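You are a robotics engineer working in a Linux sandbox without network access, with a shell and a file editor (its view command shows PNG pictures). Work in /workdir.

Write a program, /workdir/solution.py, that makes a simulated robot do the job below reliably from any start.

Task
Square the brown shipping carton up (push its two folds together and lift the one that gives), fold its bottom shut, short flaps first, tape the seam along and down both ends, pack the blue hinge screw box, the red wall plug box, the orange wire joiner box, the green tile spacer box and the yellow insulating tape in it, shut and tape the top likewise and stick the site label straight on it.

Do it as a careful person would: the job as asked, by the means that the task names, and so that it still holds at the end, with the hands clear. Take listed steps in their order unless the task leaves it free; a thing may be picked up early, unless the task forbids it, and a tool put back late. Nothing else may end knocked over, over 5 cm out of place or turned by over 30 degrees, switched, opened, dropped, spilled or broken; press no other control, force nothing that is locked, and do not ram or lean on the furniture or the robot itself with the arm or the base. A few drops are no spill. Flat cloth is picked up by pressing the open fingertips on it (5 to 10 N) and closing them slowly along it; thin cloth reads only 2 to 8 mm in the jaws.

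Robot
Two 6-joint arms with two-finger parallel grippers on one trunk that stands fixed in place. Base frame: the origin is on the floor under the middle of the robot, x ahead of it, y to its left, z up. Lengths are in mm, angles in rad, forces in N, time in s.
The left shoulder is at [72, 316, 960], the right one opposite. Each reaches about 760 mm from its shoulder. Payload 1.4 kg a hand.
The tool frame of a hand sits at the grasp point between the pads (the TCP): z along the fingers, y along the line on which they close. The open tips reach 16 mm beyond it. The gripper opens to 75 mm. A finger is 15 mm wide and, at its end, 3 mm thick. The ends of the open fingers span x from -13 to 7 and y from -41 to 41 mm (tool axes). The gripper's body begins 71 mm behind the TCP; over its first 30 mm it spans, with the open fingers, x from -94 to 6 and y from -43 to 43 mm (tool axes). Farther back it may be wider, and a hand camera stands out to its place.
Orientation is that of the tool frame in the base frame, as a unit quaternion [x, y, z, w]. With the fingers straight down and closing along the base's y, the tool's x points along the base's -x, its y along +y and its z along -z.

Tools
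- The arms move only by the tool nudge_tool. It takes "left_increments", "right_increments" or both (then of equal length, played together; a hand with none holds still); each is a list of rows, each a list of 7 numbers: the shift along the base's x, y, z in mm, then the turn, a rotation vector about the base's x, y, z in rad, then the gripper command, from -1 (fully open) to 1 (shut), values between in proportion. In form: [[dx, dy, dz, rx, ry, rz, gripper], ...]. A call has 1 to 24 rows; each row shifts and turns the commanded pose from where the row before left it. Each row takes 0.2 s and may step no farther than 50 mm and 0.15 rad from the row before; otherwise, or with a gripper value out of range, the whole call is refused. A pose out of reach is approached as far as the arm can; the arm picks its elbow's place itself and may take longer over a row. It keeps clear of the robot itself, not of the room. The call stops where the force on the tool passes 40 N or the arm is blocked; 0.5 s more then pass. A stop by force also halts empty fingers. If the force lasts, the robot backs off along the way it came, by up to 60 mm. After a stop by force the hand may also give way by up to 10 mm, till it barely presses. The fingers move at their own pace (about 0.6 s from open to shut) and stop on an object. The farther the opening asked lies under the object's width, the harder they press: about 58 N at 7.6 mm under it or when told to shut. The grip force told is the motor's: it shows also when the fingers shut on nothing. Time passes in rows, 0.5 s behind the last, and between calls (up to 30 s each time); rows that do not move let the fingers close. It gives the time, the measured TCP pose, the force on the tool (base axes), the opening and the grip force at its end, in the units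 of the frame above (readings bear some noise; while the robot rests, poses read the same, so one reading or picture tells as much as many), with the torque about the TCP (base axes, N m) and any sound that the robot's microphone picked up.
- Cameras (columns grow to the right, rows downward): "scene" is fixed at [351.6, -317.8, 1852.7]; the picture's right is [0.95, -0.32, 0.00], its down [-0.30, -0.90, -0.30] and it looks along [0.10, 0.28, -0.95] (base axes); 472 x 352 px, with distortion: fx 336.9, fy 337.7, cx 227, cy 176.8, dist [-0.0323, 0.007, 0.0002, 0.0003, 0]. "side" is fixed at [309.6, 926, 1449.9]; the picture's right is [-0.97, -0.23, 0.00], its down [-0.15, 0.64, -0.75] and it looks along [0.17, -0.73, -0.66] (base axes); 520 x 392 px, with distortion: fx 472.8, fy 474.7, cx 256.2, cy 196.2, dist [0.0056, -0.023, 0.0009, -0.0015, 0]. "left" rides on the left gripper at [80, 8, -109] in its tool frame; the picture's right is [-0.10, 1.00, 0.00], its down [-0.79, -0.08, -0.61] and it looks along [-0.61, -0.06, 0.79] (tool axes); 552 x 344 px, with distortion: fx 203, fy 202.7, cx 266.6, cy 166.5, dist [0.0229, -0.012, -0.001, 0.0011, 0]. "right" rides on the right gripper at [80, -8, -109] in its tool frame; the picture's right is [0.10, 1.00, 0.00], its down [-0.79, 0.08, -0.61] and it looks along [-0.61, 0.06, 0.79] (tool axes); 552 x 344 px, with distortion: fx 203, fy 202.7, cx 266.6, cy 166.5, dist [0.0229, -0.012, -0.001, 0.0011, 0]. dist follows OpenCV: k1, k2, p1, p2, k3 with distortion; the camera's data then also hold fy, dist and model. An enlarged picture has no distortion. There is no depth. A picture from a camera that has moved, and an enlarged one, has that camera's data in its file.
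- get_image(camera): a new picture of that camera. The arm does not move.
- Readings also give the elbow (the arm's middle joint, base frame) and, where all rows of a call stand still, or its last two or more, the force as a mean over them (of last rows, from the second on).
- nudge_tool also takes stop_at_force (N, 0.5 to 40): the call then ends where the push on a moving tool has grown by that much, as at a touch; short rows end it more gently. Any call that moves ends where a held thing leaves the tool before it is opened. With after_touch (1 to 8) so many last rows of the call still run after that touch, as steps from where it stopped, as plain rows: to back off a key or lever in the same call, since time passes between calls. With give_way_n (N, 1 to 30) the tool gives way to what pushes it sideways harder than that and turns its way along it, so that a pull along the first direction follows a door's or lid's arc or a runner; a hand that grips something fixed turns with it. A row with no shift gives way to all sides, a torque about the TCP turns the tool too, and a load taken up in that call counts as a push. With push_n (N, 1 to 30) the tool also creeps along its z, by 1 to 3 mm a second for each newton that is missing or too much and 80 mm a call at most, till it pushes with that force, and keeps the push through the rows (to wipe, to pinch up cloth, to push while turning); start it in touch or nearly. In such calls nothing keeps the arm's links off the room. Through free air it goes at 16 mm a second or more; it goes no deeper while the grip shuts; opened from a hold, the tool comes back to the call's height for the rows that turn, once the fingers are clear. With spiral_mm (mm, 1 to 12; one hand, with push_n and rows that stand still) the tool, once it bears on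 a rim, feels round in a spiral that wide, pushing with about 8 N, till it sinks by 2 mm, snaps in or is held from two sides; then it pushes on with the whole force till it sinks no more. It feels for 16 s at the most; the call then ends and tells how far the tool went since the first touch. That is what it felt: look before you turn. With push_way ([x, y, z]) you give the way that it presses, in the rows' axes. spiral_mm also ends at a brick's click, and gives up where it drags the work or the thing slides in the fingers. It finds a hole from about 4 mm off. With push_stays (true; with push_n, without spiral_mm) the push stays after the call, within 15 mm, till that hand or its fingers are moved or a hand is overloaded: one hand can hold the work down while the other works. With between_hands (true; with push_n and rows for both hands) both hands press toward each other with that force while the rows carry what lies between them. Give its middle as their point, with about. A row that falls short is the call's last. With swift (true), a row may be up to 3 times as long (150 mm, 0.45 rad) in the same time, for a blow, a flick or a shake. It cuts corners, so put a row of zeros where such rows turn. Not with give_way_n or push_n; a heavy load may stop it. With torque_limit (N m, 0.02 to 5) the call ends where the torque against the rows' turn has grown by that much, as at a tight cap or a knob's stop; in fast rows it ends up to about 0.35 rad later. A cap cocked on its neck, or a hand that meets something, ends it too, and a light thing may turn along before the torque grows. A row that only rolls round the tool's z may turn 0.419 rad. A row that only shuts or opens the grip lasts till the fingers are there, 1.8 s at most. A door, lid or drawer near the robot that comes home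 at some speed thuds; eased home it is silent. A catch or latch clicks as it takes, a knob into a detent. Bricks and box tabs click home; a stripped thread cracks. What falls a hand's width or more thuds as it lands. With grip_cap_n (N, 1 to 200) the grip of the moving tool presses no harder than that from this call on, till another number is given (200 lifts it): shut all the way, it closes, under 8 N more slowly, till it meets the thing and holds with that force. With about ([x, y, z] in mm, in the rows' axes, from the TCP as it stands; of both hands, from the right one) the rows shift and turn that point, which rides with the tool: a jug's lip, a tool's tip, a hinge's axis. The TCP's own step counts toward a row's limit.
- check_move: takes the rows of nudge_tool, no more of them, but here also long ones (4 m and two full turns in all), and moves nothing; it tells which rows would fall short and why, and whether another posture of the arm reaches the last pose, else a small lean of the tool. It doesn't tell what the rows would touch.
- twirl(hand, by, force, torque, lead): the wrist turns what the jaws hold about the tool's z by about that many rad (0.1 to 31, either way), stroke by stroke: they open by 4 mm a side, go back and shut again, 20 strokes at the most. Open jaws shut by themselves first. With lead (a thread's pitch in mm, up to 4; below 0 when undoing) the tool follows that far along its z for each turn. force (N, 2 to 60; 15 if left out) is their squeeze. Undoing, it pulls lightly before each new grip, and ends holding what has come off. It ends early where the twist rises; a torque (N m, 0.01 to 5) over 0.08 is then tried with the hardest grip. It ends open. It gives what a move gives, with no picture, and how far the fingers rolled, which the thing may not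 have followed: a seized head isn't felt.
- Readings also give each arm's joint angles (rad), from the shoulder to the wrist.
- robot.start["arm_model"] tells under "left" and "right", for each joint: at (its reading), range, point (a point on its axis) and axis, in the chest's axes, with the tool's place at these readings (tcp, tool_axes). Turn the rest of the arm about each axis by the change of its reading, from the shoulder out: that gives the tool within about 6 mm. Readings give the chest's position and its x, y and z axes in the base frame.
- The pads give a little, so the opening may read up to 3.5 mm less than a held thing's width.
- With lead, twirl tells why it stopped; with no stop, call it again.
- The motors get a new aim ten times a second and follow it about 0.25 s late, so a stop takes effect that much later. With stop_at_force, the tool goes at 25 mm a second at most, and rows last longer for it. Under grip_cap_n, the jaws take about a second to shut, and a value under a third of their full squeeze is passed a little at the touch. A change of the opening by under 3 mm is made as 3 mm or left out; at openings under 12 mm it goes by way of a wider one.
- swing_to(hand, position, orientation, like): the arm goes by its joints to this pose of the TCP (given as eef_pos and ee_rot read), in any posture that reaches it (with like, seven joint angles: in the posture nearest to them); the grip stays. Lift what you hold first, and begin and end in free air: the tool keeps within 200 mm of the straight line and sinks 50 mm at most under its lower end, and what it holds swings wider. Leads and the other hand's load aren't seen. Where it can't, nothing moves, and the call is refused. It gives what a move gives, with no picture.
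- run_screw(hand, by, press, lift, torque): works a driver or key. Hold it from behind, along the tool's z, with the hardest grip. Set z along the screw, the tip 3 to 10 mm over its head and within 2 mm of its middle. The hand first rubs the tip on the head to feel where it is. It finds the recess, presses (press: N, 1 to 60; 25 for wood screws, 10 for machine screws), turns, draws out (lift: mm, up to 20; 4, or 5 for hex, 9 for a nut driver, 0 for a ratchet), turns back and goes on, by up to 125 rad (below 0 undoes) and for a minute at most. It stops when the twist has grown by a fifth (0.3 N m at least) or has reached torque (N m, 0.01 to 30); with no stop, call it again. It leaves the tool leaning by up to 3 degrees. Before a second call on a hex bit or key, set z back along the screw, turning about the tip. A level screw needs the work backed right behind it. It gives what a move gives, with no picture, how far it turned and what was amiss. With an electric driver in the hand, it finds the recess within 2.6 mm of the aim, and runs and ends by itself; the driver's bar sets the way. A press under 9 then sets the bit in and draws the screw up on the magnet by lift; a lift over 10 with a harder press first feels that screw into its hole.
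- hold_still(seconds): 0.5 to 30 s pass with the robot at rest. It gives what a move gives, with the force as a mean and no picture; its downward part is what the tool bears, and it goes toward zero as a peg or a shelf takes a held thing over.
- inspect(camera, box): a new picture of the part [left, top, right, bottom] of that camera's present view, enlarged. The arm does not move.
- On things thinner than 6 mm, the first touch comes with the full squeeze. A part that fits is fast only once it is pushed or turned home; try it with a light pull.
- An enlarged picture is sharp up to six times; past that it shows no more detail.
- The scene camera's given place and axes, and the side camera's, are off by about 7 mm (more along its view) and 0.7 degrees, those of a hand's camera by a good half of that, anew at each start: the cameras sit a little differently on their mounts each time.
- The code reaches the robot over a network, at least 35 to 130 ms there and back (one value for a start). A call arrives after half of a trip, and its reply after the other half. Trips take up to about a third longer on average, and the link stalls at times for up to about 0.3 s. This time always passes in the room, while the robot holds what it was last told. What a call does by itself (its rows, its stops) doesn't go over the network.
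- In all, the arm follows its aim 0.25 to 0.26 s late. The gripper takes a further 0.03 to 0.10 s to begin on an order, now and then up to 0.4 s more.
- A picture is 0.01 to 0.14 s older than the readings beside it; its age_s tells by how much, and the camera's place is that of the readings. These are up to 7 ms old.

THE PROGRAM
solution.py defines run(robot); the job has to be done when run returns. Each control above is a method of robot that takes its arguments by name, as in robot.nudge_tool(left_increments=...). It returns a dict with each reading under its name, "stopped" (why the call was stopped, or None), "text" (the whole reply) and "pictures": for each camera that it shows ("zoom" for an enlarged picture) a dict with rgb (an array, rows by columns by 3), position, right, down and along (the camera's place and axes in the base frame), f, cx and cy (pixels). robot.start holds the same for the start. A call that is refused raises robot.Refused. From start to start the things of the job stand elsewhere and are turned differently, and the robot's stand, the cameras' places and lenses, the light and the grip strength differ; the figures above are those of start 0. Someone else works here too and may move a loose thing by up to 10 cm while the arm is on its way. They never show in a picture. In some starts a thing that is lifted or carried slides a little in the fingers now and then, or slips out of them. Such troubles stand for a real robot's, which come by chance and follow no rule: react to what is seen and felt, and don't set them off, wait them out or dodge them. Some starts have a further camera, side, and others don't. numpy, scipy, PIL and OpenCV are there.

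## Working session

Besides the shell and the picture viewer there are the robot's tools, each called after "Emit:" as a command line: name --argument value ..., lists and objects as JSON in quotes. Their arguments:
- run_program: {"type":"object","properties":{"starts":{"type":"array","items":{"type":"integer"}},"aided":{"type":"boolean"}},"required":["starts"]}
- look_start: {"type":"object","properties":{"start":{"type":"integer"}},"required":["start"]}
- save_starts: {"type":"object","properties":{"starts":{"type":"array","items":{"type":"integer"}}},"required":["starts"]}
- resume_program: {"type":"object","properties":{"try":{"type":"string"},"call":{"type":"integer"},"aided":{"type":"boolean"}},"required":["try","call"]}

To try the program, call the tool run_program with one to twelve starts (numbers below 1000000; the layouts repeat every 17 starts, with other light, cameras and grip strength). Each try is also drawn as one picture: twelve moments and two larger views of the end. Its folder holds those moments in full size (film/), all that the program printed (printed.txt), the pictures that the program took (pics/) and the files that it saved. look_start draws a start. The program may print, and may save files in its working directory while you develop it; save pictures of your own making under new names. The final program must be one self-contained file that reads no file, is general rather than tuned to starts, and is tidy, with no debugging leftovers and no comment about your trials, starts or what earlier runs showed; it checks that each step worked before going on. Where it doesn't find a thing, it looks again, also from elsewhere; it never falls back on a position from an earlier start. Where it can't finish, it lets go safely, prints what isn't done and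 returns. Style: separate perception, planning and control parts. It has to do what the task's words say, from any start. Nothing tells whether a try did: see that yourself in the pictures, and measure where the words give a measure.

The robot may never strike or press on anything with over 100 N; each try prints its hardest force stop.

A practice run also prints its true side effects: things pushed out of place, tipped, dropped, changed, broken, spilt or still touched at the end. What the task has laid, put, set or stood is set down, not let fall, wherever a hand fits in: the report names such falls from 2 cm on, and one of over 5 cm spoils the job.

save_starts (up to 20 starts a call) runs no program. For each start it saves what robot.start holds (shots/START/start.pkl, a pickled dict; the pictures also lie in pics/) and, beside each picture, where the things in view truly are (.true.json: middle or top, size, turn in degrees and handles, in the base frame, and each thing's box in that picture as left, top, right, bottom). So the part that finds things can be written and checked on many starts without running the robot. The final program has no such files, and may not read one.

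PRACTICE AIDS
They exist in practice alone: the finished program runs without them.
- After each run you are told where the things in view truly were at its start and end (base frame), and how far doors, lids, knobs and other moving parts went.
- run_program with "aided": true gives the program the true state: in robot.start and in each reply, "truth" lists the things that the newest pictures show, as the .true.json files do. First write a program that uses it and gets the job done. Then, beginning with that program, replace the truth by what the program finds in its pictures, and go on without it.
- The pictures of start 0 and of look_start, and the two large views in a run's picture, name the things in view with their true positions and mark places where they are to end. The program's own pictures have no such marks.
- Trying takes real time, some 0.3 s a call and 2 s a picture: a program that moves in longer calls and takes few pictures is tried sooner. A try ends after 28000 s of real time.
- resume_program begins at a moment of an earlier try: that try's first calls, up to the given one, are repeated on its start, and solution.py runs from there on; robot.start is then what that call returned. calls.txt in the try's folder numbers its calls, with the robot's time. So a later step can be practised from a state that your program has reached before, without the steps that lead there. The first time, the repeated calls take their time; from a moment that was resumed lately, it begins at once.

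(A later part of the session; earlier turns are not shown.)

```bash
cd /workdir; cat src/a_geom.py src/b_arms.py src/c_camera.py
```

```text
import functools
import math
import re
import numpy as np
import cv2
from scipy.optimize import least_squares
from scipy.spatial.distance import cdist
from scipy.spatial.transform import Rotation

# ======================================================================================
# Geometry
# ======================================================================================
X, Y, Z = np.eye(3)
rad, deg = math.radians, math.degrees


def vec(*v):
    return np.array(v, float)


def unit(v):
    v = np.asarray(v, float)
    return v / max(np.linalg.norm(v), 1e-12)


def norm(v):
    return float(np.linalg.norm(v))


def wrap(a, period=2 * math.pi):
    return (a + period / 2) % period - period / 2


def rot(axis, angle):
    return cv2.Rodrigues(unit(axis) * angle)[0]


def exp_rot(rv):
    return cv2.Rodrigues(np.array(rv, float))[0]


def log_rot(R):
    return Rotation.from_matrix(R).as_rotvec()


class Pose:
    """A rigid frame: position p (mm) and axes R (columns)."""

    def __init__(self, p=(0, 0, 0), R=None):
        self.p = np.array(p, float)
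        self.R = np.eye(3) if R is None else np.array(R, float)

    def __mul__(self, other):
        if isinstance(other, Pose):
            return Pose(self.p + self.R @ other.p, self.R @ other.R)
        return np.asarray(other, float) @ self.R.T + self.p

    def inv(self):
        return Pose(-self.R.T @ self.p, self.R.T)

    def moved(self, d):
        return Pose(self.p + d, self.R)

    def turned(self, R, about):
        return Pose(about + R @ (self.p - about), R @ self.R)

    def blend(self, other, t):
        return Pose(self.p + t * (other.p - self.p), exp_rot(t * log_rot(other.R @ self.R.T)) @ self.R)

    def angle_to(self, other):
        return norm(log_rot(other.R @ self.R.T))

    @property
    def yaw(self):
        return math.atan2(self.R[1, 0], self.R[0, 0])


def flat_pose(x, y, z, yaw):
    return Pose((x, y, z), rot(Z, yaw))


def tool_axes(along, camera_side):
    """Tool axes with the fingers pointing `along` and the hand camera toward `camera_side`."""
    z = unit(along)
    x = unit(np.asarray(camera_side, float) - z * np.dot(camera_side, z))
    return np.column_stack([x, np.cross(z, x), z])


# ======================================================================================
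# Arm kinematics (six joints: yaw, three pitches, wrist yaw, roll)
# ======================================================================================
SIDE = {'left': 1.0, 'right': -1.0}
HANDS = ('left', 'right')
JOINT_LOW = vec(-2.58309, -1.53589, 0.03491, -1.53589, 0.03491, -2.05949)
JOINT_HIGH = vec(3.01942, 2.05949, 3.05433, 1.53589, 3.10669, 2.05949)
UPPER_ARM, FOREARM, FOREARM_BEND = 264.0, math.hypot(245, 60), math.atan2(60, 245)
WRIST_LINK, TCP_FROM_WRIST = 74.0, vec(44.0, 0, 166.3)
TOOL_AT_ZERO = np.array([[0., 0, 1], [0, 1, 0], [-1, 0, 0]])


def arm_base(hand):
    return vec(60, 300 * SIDE[hand], 960)


def arm_frames(hand, q):
    """Shoulder, elbow, wrist-pitch and wrist-centre points, and the tool pose, at joints q."""
    s = SIDE[hand]
    R = rot(Z, -s * q[0])
    shoulder = arm_base(hand) + R @ vec(20, 0, 0)
    R = R @ rot(Y, q[1])
    elbow = shoulder + R @ vec(0, 0, UPPER_ARM)
    R = R @ rot(Y, q[2] - math.pi / 2)
    pitch = elbow + R @ vec(245, 0, 60)
    R = R @ rot(Y, q[3])
    wrist = pitch + R @ vec(WRIST_LINK, 0, 0)
    R = R @ rot(Z, s * (q[4] - math.pi / 2)) @ rot(X, -s * q[5]) @ TOOL_AT_ZERO
    return shoulder, elbow, pitch, wrist, Pose(wrist + R @ TCP_FROM_WRIST, R)


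def solve_arm(hand, pose):
    """Joint angles for a tool pose, and the margin to the nearest joint end (negative: out of reach)."""
    s = SIDE[hand]
    w = pose.p - pose.R @ TCP_FROM_WRIST - arm_base(hand)
    yaw = math.atan2(w[1], w[0])
    cy, sy = math.cos(yaw), math.sin(yaw)
    M = np.array([[cy, sy, 0], [-sy, cy, 0], [0, 0, 1]]) @ pose.R @ TOOL_AT_ZERO.T
    swing = math.asin(max(-1.0, min(1.0, M[1, 0])))
    pitch = math.atan2(-M[2, 0], M[0, 0])
    roll = math.atan2(-M[1, 2], M[1, 1])
    r = math.hypot(w[0], w[1]) - 20 - WRIST_LINK * math.cos(pitch)
    h = w[2] + WRIST_LINK * math.sin(pitch)
    c = (r * r + h * h - UPPER_ARM ** 2 - FOREARM ** 2) / (2 * UPPER_ARM * FOREARM)
    bend = math.acos(max(-1.0, min(1.0, c)))
    shoulder = math.atan2(r, h) - math.atan2(FOREARM * math.sin(bend), UPPER_ARM + FOREARM * math.cos(bend))
    elbow = bend + FOREARM_BEND
    q = vec(-s * yaw, shoulder, elbow, wrap(pitch - shoulder - elbow + math.pi / 2), math.pi / 2 + s * swing, -s * roll)
    margin = min(np.min(q - JOINT_LOW), np.min(JOINT_HIGH - q), bend - 0.12 if c < 1 else -0.12 - (c - 1))
    return q, float(margin)


JOINT_STIFFNESS = vec(80, 80, 80, 10, 10, 10)  # N m / rad


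def joint_axes(hand, q):
    """A point on each joint's axis, and the axis."""
    s = SIDE[hand]
    shoulder, elbow, pitch, wrist, tool = arm_frames(hand, q)
    base = rot(Z, -s * q[0])
    across = base @ Y
    swing = s * (base @ rot(Y, q[1] + q[2] + q[3] - math.pi / 2) @ Z)
    points = np.array([arm_base(hand), shoulder, elbow, pitch, wrist, wrist])
    return points, np.array([-s * Z, across, across, across, swing, -s * tool.R[:, 2]])


def point_jacobian(hand, q, point):
    """Motion of a point on the tool (m) for each joint (rad), 3 x 6."""
    points, axes = joint_axes(hand, q)
    return np.cross(axes, point - points).T / 1000


def pressing(hand, pose, loads):
    """The aim that makes the soft arm rest at `pose` while it exerts the (force, point) loads."""
    q = solve_arm(hand, pose)[0]
    torque = sum(point_jacobian(hand, q, point).T @ np.asarray(force, float) for force, point in loads)
    return arm_frames(hand, q + torque / JOINT_STIFFNESS)[4]


# ======================================================================================
# Control: moving the arms
# ======================================================================================
OPEN, SHUT = -1.0, 1.0


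def opening(mm):
    """Gripper command for an opening in mm."""
    return float(np.clip(1 - 2 * mm / 75.0, -1, 1))


class Arms:
    """Keeps track of the commanded poses and turns paths of poses into calls of nudge_tool."""

    def __init__(self, robot):
        self.robot = robot
        self.reply = robot.start
        self.aim = {h: self.read(h) for h in HANDS}
        self.grip = {h: opening(self.width(h)) for h in HANDS}

    def read(self, hand):
        r = self.reply
        return Pose(r[hand + '_eef_pos'], Rotation.from_quat(r[hand + '_ee_rot']).as_matrix())

    def width(self, hand):
        return self.reply[hand + '_grip_width']

    def force(self, hand):
        return np.array(self.reply.get(hand + '_mean force', self.reply[hand + '_wrist_force']), float)

    def joints(self, hand):
        return np.delete(np.array(self.reply[hand + '_joint angles'], float), 2)

    def rest(self, seconds=0.5):
        self.reply = self.robot.hold_still(seconds=seconds)

    def play(self, paths, grips=None, loose=False, **options):
        """Play one pose per row for each hand in `paths`; returns why it stopped, or None.

        With `loose`, the fingers only guide a thing, so that losing touch with it ends nothing.
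        """
        count, first = len(next(iter(paths.values()))), 0
        while first < count:
            rows, last = {}, min(first + 24, count)
            for hand, path in paths.items():
                rows[hand + '_increments'] = []
                for i in range(first, last):
                    if grips and hand in grips:
                        self.grip[hand] = grips[hand][i]
                    shift, turn = path[i].p - self.aim[hand].p, log_rot(path[i].R @ self.aim[hand].R.T)
                    shift, turn = shift * min(1, 49.9 / max(norm(shift), 1)), turn * min(1, 0.149 / max(norm(turn), 0.1))
                    rows[hand + '_increments'].append([round(float(v), 5) for v in (*shift, *turn, self.grip[hand])])
                    self.aim[hand] = Pose(self.aim[hand].p + shift, exp_rot(turn) @ self.aim[hand].R)
            self.reply = self.robot.nudge_tool(**rows, **options)
            why = self.reply['stopped']
            short = [h for h in paths if h + ' hand out of reach' in self.reply['text']]
            for hand in paths if why else short:
                self.aim[hand] = self.read(hand)
            if why and loose and 'left the tool' in why:
                last = min(first + int(re.search(r'in row (\d+)', self.reply['text']).group(1)), count - 1)
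                loose = last > first
            elif why or short:
                return why or 'fell short'
            first = last
        return None

    def move(self, left=None, right=None, step=30.0, turn=0.13, **options):
        """Go through poses on straight lines; with both hands, their poses are reached together."""
        goals = {h: g if isinstance(g, list) else [g] for h, g in (('left', left), ('right', right)) if g is not None}
        legs = max(len(g) for g in goals.values())
        paths = {h: [] for h in goals}
        at = {h: self.aim[h] for h in goals}
        for k in range(legs):
            to = {h: g[min(k, len(g) - 1)] for h, g in goals.items()}
            n = max(max(norm(to[h].p - at[h].p) / step, at[h].angle_to(to[h]) / turn) for h in goals)
            n = max(1, math.ceil(n - 1e-6))
            for h in goals:
                paths[h] += [at[h].blend(to[h], (i + 1) / n) for i in range(n)]
            at = to
        return self.play(paths, **options)

    def go(self, hand, goal, **options):
        return self.move(**{hand: goal}, **options)

    def set_grip(self, rows=1, cap=None, loose=False, **grips):
        options = {'loose': loose} if cap is None else {'loose': loose, 'grip_cap_n': cap}
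        return self.play({h: [self.aim[h]] * rows for h in grips}, {h: [g] * rows for h, g in grips.items()}, **options)


# ======================================================================================
# Perception: cameras
# ======================================================================================
TABLE_Z = 740.0


class View:
    """A picture with the pinhole camera that took it."""

    def __init__(self, picture):
        self.rgb = np.ascontiguousarray(picture['rgb'])
        axes = np.column_stack([picture['right'], picture['down'], picture['along']])
        self.pose = Pose(picture['position'], Rotation.from_matrix(axes).as_matrix())
        self.K = np.array([[picture['f'], 0, picture['cx']], [0, picture.get('fy', picture['f']), picture['cy']], [0, 0, 1.]])
        self.dist = np.array(picture.get('dist', np.zeros(5)), float)
        self.size = self.rgb.shape[1::-1]

    def project(self, points):
        c = self.pose.inv() * np.asarray(points, float)
        depth = np.maximum(c[..., 2], 1e-3)
        x, y = np.clip(c[..., 0] / depth, -9, 9), np.clip(c[..., 1] / depth, -9, 9)
        k1, k2, p1, p2 = self.dist[:4]
        r2 = np.minimum(x * x + y * y, 2.8)
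        g = 1 + k1 * r2 + k2 * r2 * r2
        u = x * g + 2 * p1 * x * y + p2 * (r2 + 2 * x * x)
        v = y * g + p1 * (r2 + 2 * y * y) + 2 * p2 * x * y
        return np.stack([self.K[0, 0] * u + self.K[0, 2], self.K[1, 1] * v + self.K[1, 2]], -1)

    def normalised(self, pixels):
        pixels = np.asarray(pixels, float)
        return cv2.undistortPoints(pixels.reshape(-1, 1, 2), self.K, self.dist).reshape(pixels.shape)

    def rays(self, pixels):
        n = self.normalised(pixels)
        return np.concatenate([n, np.ones(n.shape[:-1] + (1,))], -1) @ self.pose.R.T

    def on_level(self, pixels, z):
        d = self.rays(pixels)
        return self.pose.p + d * ((z - self.pose.p[2]) / d[..., 2])[..., None]

    def inside(self, pixels, margin=0):
        return np.all((pixels >= margin) & (pixels <= np.array(self.size) - 1 - margin), -1)

    def sample(self, points, image=None):
        """Colours at a 2-D array of points in space."""
        uv = self.project(points).astype(np.float32)
        return cv2.remap(self.rgb if image is None else image, uv[..., 0], uv[..., 1], cv2.INTER_LINEAR)
```

```bash
cd /workdir; cat src/d_clear.py src/e_model.py src/f_route.py src/z_dev.py; cat mk.sh dry.py lg sheet.py
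```

```text
# ======================================================================================
# Planning: clearance between the arms and the room
# ======================================================================================
class Box:
    """An obstacle: a box of the given size round a pose."""

    def __init__(self, pose, size):
        self.pose, self.half = pose, np.array(size, float) / 2

    def distance(self, points):
        d = np.abs((points - self.pose.p) @ self.pose.R) - self.half
        return np.linalg.norm(np.maximum(d, 0), axis=-1) + np.minimum(d.max(-1), 0)


class Boxes:
    """Many boxes, measured against in one go."""

    def __init__(self, boxes):
        self.R = np.array([b.pose.R for b in boxes])
        self.p = np.array([b.pose.p for b in boxes])[:, None]
        self.half = np.array([b.half for b in boxes])[:, None]

    def clearance(self, balls):
        d = np.abs((balls[:, :3] - self.p) @ self.R) - self.half
        return float((np.sqrt((np.maximum(d, 0) ** 2).sum(-1)) + np.minimum(d.max(-1), 0) - balls[:, 3]).min())


def beads(a, b, radius, gap):
    """Balls (x, y, z, radius) along a line."""
    a, b = np.asarray(a, float), np.asarray(b, float)
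    t = np.linspace(0, 1, max(2, math.ceil(norm(b - a) / gap) + 1))[:, None]
    return np.column_stack([a + t * (b - a), np.full(len(t), float(radius))])


@functools.lru_cache(maxsize=None)
def hand_balls(width):
    """Balls that outline the hand in its tool frame, at an opening in mm."""
    parts = []
    for s in (-1, 1):
        inner, outer = s * (width / 2 + 1.5), s * (width / 2 + 25)
        for tip, root in (((4, inner, 14), (4, inner, -68)), ((4, inner, 14), (4, outer, -60)),
                          ((-9, inner, 14), (-25, inner, -22)), ((-25, inner, -22), (-88, inner, -66)),
                          ((-9, inner, 14), (-40, outer, -62)), ((4, outer, -62), (-88, outer, -66))):
            parts.append(beads(tip, root, 1.5, 9))
        parts += [beads((-4, s * 33, -84), (-84, s * 33, -84), 12, 16)]
    parts += [beads((x, -17, -84), (x, 17, -84), 12, 17) for x in (-4, -84)]
    parts += [beads((-44, 0, -110), (-44, 0, -166), 33, 20), beads((0, 0, -135), (80, 0, -130), 8, 12),
              beads((88, -8, -124), (88, 8, -124), 20, 16)]
    return np.vstack(parts)


def link_balls(hand, q):
    shoulder, elbow, pitch, wrist, _ = arm_frames(hand, q)
    motor = wrist + 55 * SIDE[hand] * joint_axes(hand, q)[1][4]
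    return np.vstack([beads(shoulder + 0.3 * (elbow - shoulder), elbow, 42, 45), beads(elbow, pitch, 40, 40),
                      beads(pitch, motor, 38, 35), beads(wrist, motor, 34, 30)])


def placed(balls, pose):
    return np.column_stack([pose * balls[:, :3], balls[:, 3]])


def clearance(balls, boxes):
    return min((float((b.distance(balls[:, :3]) - balls[:, 3]).min()) for b in boxes), default=999.0)


def gap_between(a, b):
    return float((cdist(a[:, :3], b[:, :3]) - a[:, 3:] - b[:, 3]).min())


TABLE = Box(Pose((600, 0, TABLE_Z - 50)), (900, 2000, 100))
TRUNK = [Box(Pose((60, 0, 870)), (160, 800, 100)), Box(Pose((40, 0, 1100)), (100, 100, 500))]


# ======================================================================================
# The things of the job
# ======================================================================================
CARD = 3.5                            # thickness of the board
HALF_L, HALF_W = 121.75, 86.75        # from the carton's middle to the mid-planes of its walls
LONG_HINGE, SHORT_HINGE = 51.0, 47.0  # from the carton's middle to the flap creases
FLAP = 86.0


def carton_boxes(pose, upper=(0, 0), lower=(0, 0)):
    """Walls and flaps of the squared carton (x along the seam); flap angles are (short, long)."""
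    boxes = []
    for out, half, span, hinge, k in ((X, HALF_L, HALF_W, SHORT_HINGE, 0), (Y, HALF_W, HALF_L, LONG_HINGE, 1)):
        for n in (out, -out):
            axes = np.column_stack([n, np.cross(Z, n), Z])
            boxes.append(Box(pose * Pose(n * half, axes), (CARD, 2 * span, 2 * hinge)))
            for up, angle in ((1, upper[k]), (-1, lower[k])):
                R = axes @ rot(Y, -up * angle)
                boxes.append(Box(pose * Pose(n * half + up * hinge * Z + R @ (up * FLAP / 2 * Z), R), (CARD, 2 * span - 8, FLAP)))
    return boxes


# ======================================================================================
# Planning: free routes in joint space
# ======================================================================================
class Blocked(Exception):
    """A step of the job can't be done."""


LEVER = vec(520, 520, 420, 280, 200, 90)  # mm that the hand moves, at most, for 1 rad of each joint
SWING_LIMIT = rad(84)
ROUTE_LOW, ROUTE_HIGH = vec(-1.4, -1, 0.45, -1.44, 0.3, -1.96), vec(1.4, 1.5, 2.7, 1.44, 2.84, 1.96)


def reach_margin(hand, pose):
    """Joint angles for a pose, and how far (rad) they are from any end or from the wrist's dead point."""
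    q, margin = solve_arm(hand, pose)
    return q, min(margin, SWING_LIMIT - abs(q[4] - math.pi / 2))


class Space:
    """What one arm, with the given outline of its hand, has to keep clear of."""

    def __init__(self, hand, outline, boxes, other_arm=None):
        self.hand, self.outline, self.other_arm = hand, outline, other_arm
        self.boxes = Boxes(list(boxes) + TRUNK + [TABLE])

    def balls(self, q):
        return np.vstack([placed(self.outline, arm_frames(self.hand, q)[4]), link_balls(self.hand, q)])

    def clearance(self, q):
        balls = self.balls(q)
        room = self.boxes.clearance(balls)
        return room if self.other_arm is None else min(room, gap_between(balls, self.other_arm))

    def fits(self, pose, margin, room):
        q, spare = reach_margin(self.hand, pose)
        return spare >= margin and self.clearance(q) >= room

    def route(self, start, goal, wanted=25.0):
        """Joint waypoints from start to goal; near a tight end the route only has to gain room."""
        ends = [(q, self.clearance(q)) for q in (start, goal)]
        rng = np.random.default_rng(1)

        def length(a, b):
            return norm((a - b) * LEVER)

        def reach(a, b):
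            """The share of the straight way from a to b that is free."""
            t, last, whole = 0.0, 0.0, max(length(a, b), 1e-6)
            while last < 1:
                q = a + t * (b - a)
                spare = self.clearance(q) - min([wanted] + [c - 2 + 0.05 * length(q, e) for e, c in ends])
                if spare < 0:
                    break
                t, last = min(1.0, t + max(8.0, 0.6 * spare) / whole), t
            return last

        def grow(tree, target):
            """Extend the tree's nearest branch toward the target; True when it gets there."""
            branch = tree[int(np.argmin(np.linalg.norm((np.array([b[-1] for b in tree]) - target) * LEVER, axis=1)))]
            share = reach(branch[-1], target)
            if share > 0:
                tree.append(branch + [branch[-1] + (share if share == 1 else 0.8 * share) * (target - branch[-1])])
            return share == 1

        def shortened(path):
            for _ in range(120):
                i, j = sorted(rng.integers(0, len(path) - 1, 2))
                whole = rng.random() < 0.5
                a, b = (path[i], path[j + 1]) if whole else (path[k] + rng.random() * (path[k + 1] - path[k]) for k in (i, j))
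                if i < j and reach(a, b) == 1:
                    path = path[:i + 1] + ([] if whole else [a, b]) + path[j + 1:]
            return path

        if reach(start, goal) == 1:
            return [goal]
        trees = [[[start]], [[goal]]]
        for turn in range(3000):
            own, other = trees[turn % 2], trees[1 - turn % 2]
            centre = own[rng.integers(len(own))][-1] if rng.random() < 0.6 else start + rng.random() * (goal - start)
            target = centre + rng.normal(size=6) * rng.uniform(20, 130) / LEVER.clip(250)
            grow(own, np.clip(target, ROUTE_LOW, ROUTE_HIGH))
            if grow(other, own[-1][-1]):
                return shortened(trees[0][-1] + trees[1][-1][-2::-1])[1:]
        raise Blocked('no free way for the %s arm' % self.hand)

    def poses(self, start, goal):
        """The route as tool poses, about a row apart."""
        out = []
        for q in self.route(start, goal):
            a, b = arm_frames(self.hand, start)[4], arm_frames(self.hand, q)[4]
            n = math.ceil(max(norm(a.p - b.p) / 36, a.angle_to(b) / 0.12, np.abs(q - start).max() / 0.14, 1))
            out += [arm_frames(self.hand, start + (q - start) * (i + 1) / n)[4] for i in range(n)]
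            start = q
        return out


# ---- development helpers (never part of the final program) ----
import json, pickle, traceback
np.set_printoptions(precision=1, suppress=True, linewidth=200)
_LOG = open('log.txt', 'w')
def log(*a):
    print(*a, file=_LOG); _LOG.flush()

class Spy:
    """Wraps the robot, logging each call and keeping the newest truth."""
    def __init__(self, robot):
        self._r = robot; self.start = robot.start; self.Refused = robot.Refused
        self.n = 0; self.truth = {}; self.shots = 0; self.last = robot.start; self.hist = []; self.cams = dict(robot.start.get('pictures', {}))
        self._take(robot.start)
    def _take(self, r):
        for t in r.get('truth', []):
            self.truth[t['name'].replace('brown shipping ', '')] = dict(t, n=self.n)
    def __getattr__(self, name):
        f = getattr(self._r, name)
        def call(**kw):
            r = f(**kw); self.n += 1; self._take(r)
            self.hist.append((self.n, name, kw, {k: v for k, v in r.items() if k != 'pictures'}))
            if 'left_eef_pos' in r:
                self.last = r
                extra = [l for l in r['text'].split('\n') if not l.startswith(('left_', 'right_', 'chest', 'time_s')) and 'joints allow' not in l]
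                s = ''
                for h in ('left', 'right'):
                    s += ' %s %s F%s w%.1f' % (h[0].upper(), np.array(r[h + '_eef_pos']), np.array(r.get(h + '_mean force', r[h + '_wrist_force'])), r[h + '_grip_width'])
                log('  #%d t%.0f %s%s' % (self.n, r['time_s'], name[:5], s), *extra)
            return r
        return call
    def cam(self, name):
        if name not in self.cams: self.cams[name] = self.get_image(camera=name)['pictures'][name]
        return self.cams[name]
    def dump(self):
        pickle.dump(self.hist, open('hist.pkl', 'wb'))
    def carton(self, tag=''):
        s = []
        for k, t in sorted(self.truth.items()):
            if t['n'] != self.n: continue
            if k == 'carton': s.insert(0, 'carton %s yaw %s tilt %s' % (t['centre'], t['yaw'], t['tilt']))
            elif 'now' in t: s.append('%s=%g' % (''.join(w[0] for w in k.split()[1:]), t['now']))
        log('CARTON', tag, ' '.join(s))
    def snap(self, name, cam='scene', at=None, size=500):
        """Picture of a camera; with `at`, enlarged round that point to show `size` mm."""
        if at is None:
            p = self.get_image(camera=cam)['pictures'][cam]
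        else:
            c = self.cam(cam) if cam in ('scene', 'side') else self.get_image(camera=cam)['pictures'][cam]; h, w = c['rgb'].shape[:2]
            d = np.array(at, float) - c['position']; z = d @ c['along']
            u = c['cx'] + c['f'] * (d @ c['right']) / z; v = c['cy'] + c['f'] * (d @ c['down']) / z
            a = min(c['f'] * size / z / 2, w / 2 - 1); b = a * h / w
            u = np.clip(u, a, w - a); v = np.clip(v, b, h - b)
            p = self.inspect(camera=cam, box=[int(u - a), int(v - b), int(u + a), int(v + b)])['pictures']['zoom']
        self.shots += 1
        cv2.imwrite('s%03d_%s_%s.png' % (self.shots, name, cam), p['rgb'][..., ::-1])
        pickle.dump((p, {k: v for k, v in self.last.items() if k != 'pictures'}, dict(self.truth)), open('s%03d_%s_%s.pkl' % (self.shots, name, cam), 'wb'))
        return p

def dev_run(robot, body):
    spy = Spy(robot)
    try:
        body(spy)
    except Exception:
        log(traceback.format_exc()); print(traceback.format_exc().splitlines()[-1])
    spy.dump()

def resume(r, run, call):
    """Arms with the aims that they had after that call of an earlier try."""
    import glob
    A = Arms(r)
    H = pickle.load(open(glob.glob('/workdir/runs/%03d_*/hist.pkl' % run)[0], 'rb'))
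    base = H[0][1] if H[0][0] == 0 else None
    if base is None:
        st = pickle.load(open('/workdir/shots/8/start.pkl', 'rb'))
        base = ({h: (np.array(st[h + '_eef_pos']), Rotation.from_quat(st[h + '_ee_rot']).as_matrix()) for h in HANDS}, {h: -1 for h in HANDS})
    aim = {h: Pose(*base[0][h]) for h in HANDS}; grip = dict(base[1])
    for e in H:
        if e[0] == 0 or e[0] > call: continue
        n, name, kw, rep = e
        for h in HANDS:
            rows = kw.get(h + '_increments', []) if name == 'nudge_tool' else []
            for row in rows:
                aim[h] = Pose(aim[h].p + row[:3], exp_rot(row[3:6]) @ aim[h].R); grip[h] = row[6]
            if rows and (rep['stopped'] or h + ' hand out of reach' in rep['text']):
                aim[h] = Pose(rep[h + '_eef_pos'], Rotation.from_quat(rep[h + '_ee_rot']).as_matrix())
    A.aim, A.grip = aim, grip
    r.hist = [e for e in H if e[0] <= call]; r.n = call
    return A

def fresh(r):
    A = Arms(r)
    r.hist.append((0, ({h: (A.aim[h].p, A.aim[h].R) for h in HANDS}, dict(A.grip))))
    return A
#!/bin/bash
# usage: mk.sh exp/file.py  -> solution.py = library + dev helpers + experiment
cd /workdir; cat src/[a-y]_*.py src/z_dev.py exp/common.py exp/lib1.py "$1" > solution.py
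printf '\n\ndef run(robot):\n    dev_run(robot, body)\n' >> solution.py
python3 -m py_compile solution.py
#!/usr/bin/env python3
"""dry.py RUN CALL : kinematic dry run of solution.py from that moment"""
import sys,os,glob,pickle,numpy as np
from scipy.spatial.transform import Rotation
os.makedirs('/tmp/dry',exist_ok=True); os.chdir('/tmp/dry')
G={}; exec(compile(open('/workdir/solution.py').read(),'solution.py','exec'),G)
run,call=int(sys.argv[1]),int(sys.argv[2])
H=pickle.load(open(glob.glob('/workdir/runs/%03d_*/hist.pkl'%run)[0],'rb'))
H=[e for e in H if e[0]>0]
rep=[e[3] for e in H if e[0]<=call and 'left_eef_pos' in e[3]][-1]
tr={}
for e in H:
    if e[0]<=call+1:
        for t in e[3].get('truth',[]): tr[t['name']]=t
class Fake:
    Refused=RuntimeError
    def __init__(s):
        s.start=dict(rep,pictures={},truth=list(tr.values())); s.r=dict(s.start); s.n=call
        s.P={h:G['Pose'](rep[h+'_eef_pos'],Rotation.from_quat(rep[h+'_ee_rot']).as_matrix()) for h in G['HANDS']}
    def nudge_tool(s,**k):
        s.n+=1; out=[]; r=dict(s.r,stopped=None,text=''); Q={}
        for h in G['HANDS']:
            rows=k.get(h+'_increments')
            if not rows: continue
            ms=[];Q[h]=[]
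            for row in rows:
                assert np.linalg.norm(row[:3])<=50.001 and np.linalg.norm(row[3:6])<=0.1501,row
                s.P[h]=G['Pose'](s.P[h].p+row[:3],G['exp_rot'](row[3:6])@s.P[h].R)
                q,m=G['reach_margin'](h,s.P[h]); ms.append((m,s.P[h].p,q)); Q[h].append(q)
            m,p,qq=min(ms,key=lambda t:t[0])
            out.append('%s %.2f'%(h[0],m)+(' !!! at %s q %s'%(p.round(),np.degrees(qq).round()) if m<0.05 else ''))
            r[h+'_eef_pos']=list(s.P[h].p); r[h+'_ee_rot']=list(Rotation.from_matrix(s.P[h].R).as_quat())
            r[h+'_joint angles']=list(np.insert(q,2,0)); r[h+'_grip_width']=(1-rows[-1][6])*37.5
            r['time_s']=s.r['time_s']+0.5+0.2*len(rows)
        B={h:np.vstack([G['placed'](G['hand_balls'](round(r[h+'_grip_width'])),s.P[h]),G['link_balls'](h,np.delete(r[h+'_joint angles'],2))]) for h in G['HANDS']}
        gap=G['gap_between'](B['left'],B['right']); tk=min(G['clearance'](b,G['TRUNK']) for b in B.values())
        if '-v' in sys.argv or '!!!' in ''.join(out) or gap<15 or tk<10: print('#%d'%s.n,*out,'arms gap %.0f trunk %.0f'%(gap,tk))
        s.r=r; return r
    def hold_still(s,seconds): s.n+=1; return s.r
f=Fake(); Spy=G['Spy']
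def snap(self,*a,**k): self.n+=1; f.n+=1; self._take(f.start)
Spy.snap=snap
G['run'](f); print('dry done at',f.n,'t',round(f.r['time_s']))
t=open('log.txt').read()
if 'Traceback' in t: print(t[t.index('Traceback'):][-900:])
#!/bin/bash
d=$(ls -d /workdir/runs/* | sort -V | tail -1); [ -n "$1" ] && [ "$1" != - ] && d=$(ls -d /workdir/runs/$(printf %03d $1)_*)
cat $d/log.txt | sed 's/  */ /g; s/\[ /[/g'
#!/usr/bin/env python3
# usage: sheet.py [run|-] [pattern] [cols] [width] -> v/a.png, contact sheet of the snaps of a run
import sys,glob,cv2,numpy as np,os,re
a=sys.argv[1:]+[None]*4
runs=sorted(glob.glob('/workdir/runs/*'),key=lambda s:int(os.path.basename(s).split('_')[0]))
run=runs[-1] if a[0] in(None,'-') else [r for r in runs if int(os.path.basename(r).split('_')[0])==int(a[0])][0]
fs=[f for f in sorted(glob.glob(run+'/s[0-9]*.png')) if re.search(a[1] or '.',os.path.basename(f))]
cols=int(a[2] or 3); W=int(a[3] or 520); H=W*3//4
ims=[]
for f in fs:
    im=cv2.imread(f); k=min(W/im.shape[1],H/im.shape[0]); im=cv2.resize(im,None,fx=k,fy=k,interpolation=cv2.INTER_CUBIC if k>1 else cv2.INTER_AREA)
    g=min(2.0,230/np.percentile(im,99.5)); im=(255*np.clip(im*g/255,0,1)**0.8).astype(np.uint8)
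    o=np.zeros((H,W,3),np.uint8); o[:im.shape[0],:im.shape[1]]=im[:H,:W]
    cv2.putText(o,os.path.basename(f)[1:-4],(4,14),0,0.5,(0,255,255),1); ims.append(o)
while len(ims)%cols: ims.append(ims[0]*0)
cv2.imwrite('/workdir/v/a.png',np.vstack([np.hstack(ims[i:i+cols]) for i in range(0,len(ims),cols)]))
print(run,len(fs))
```

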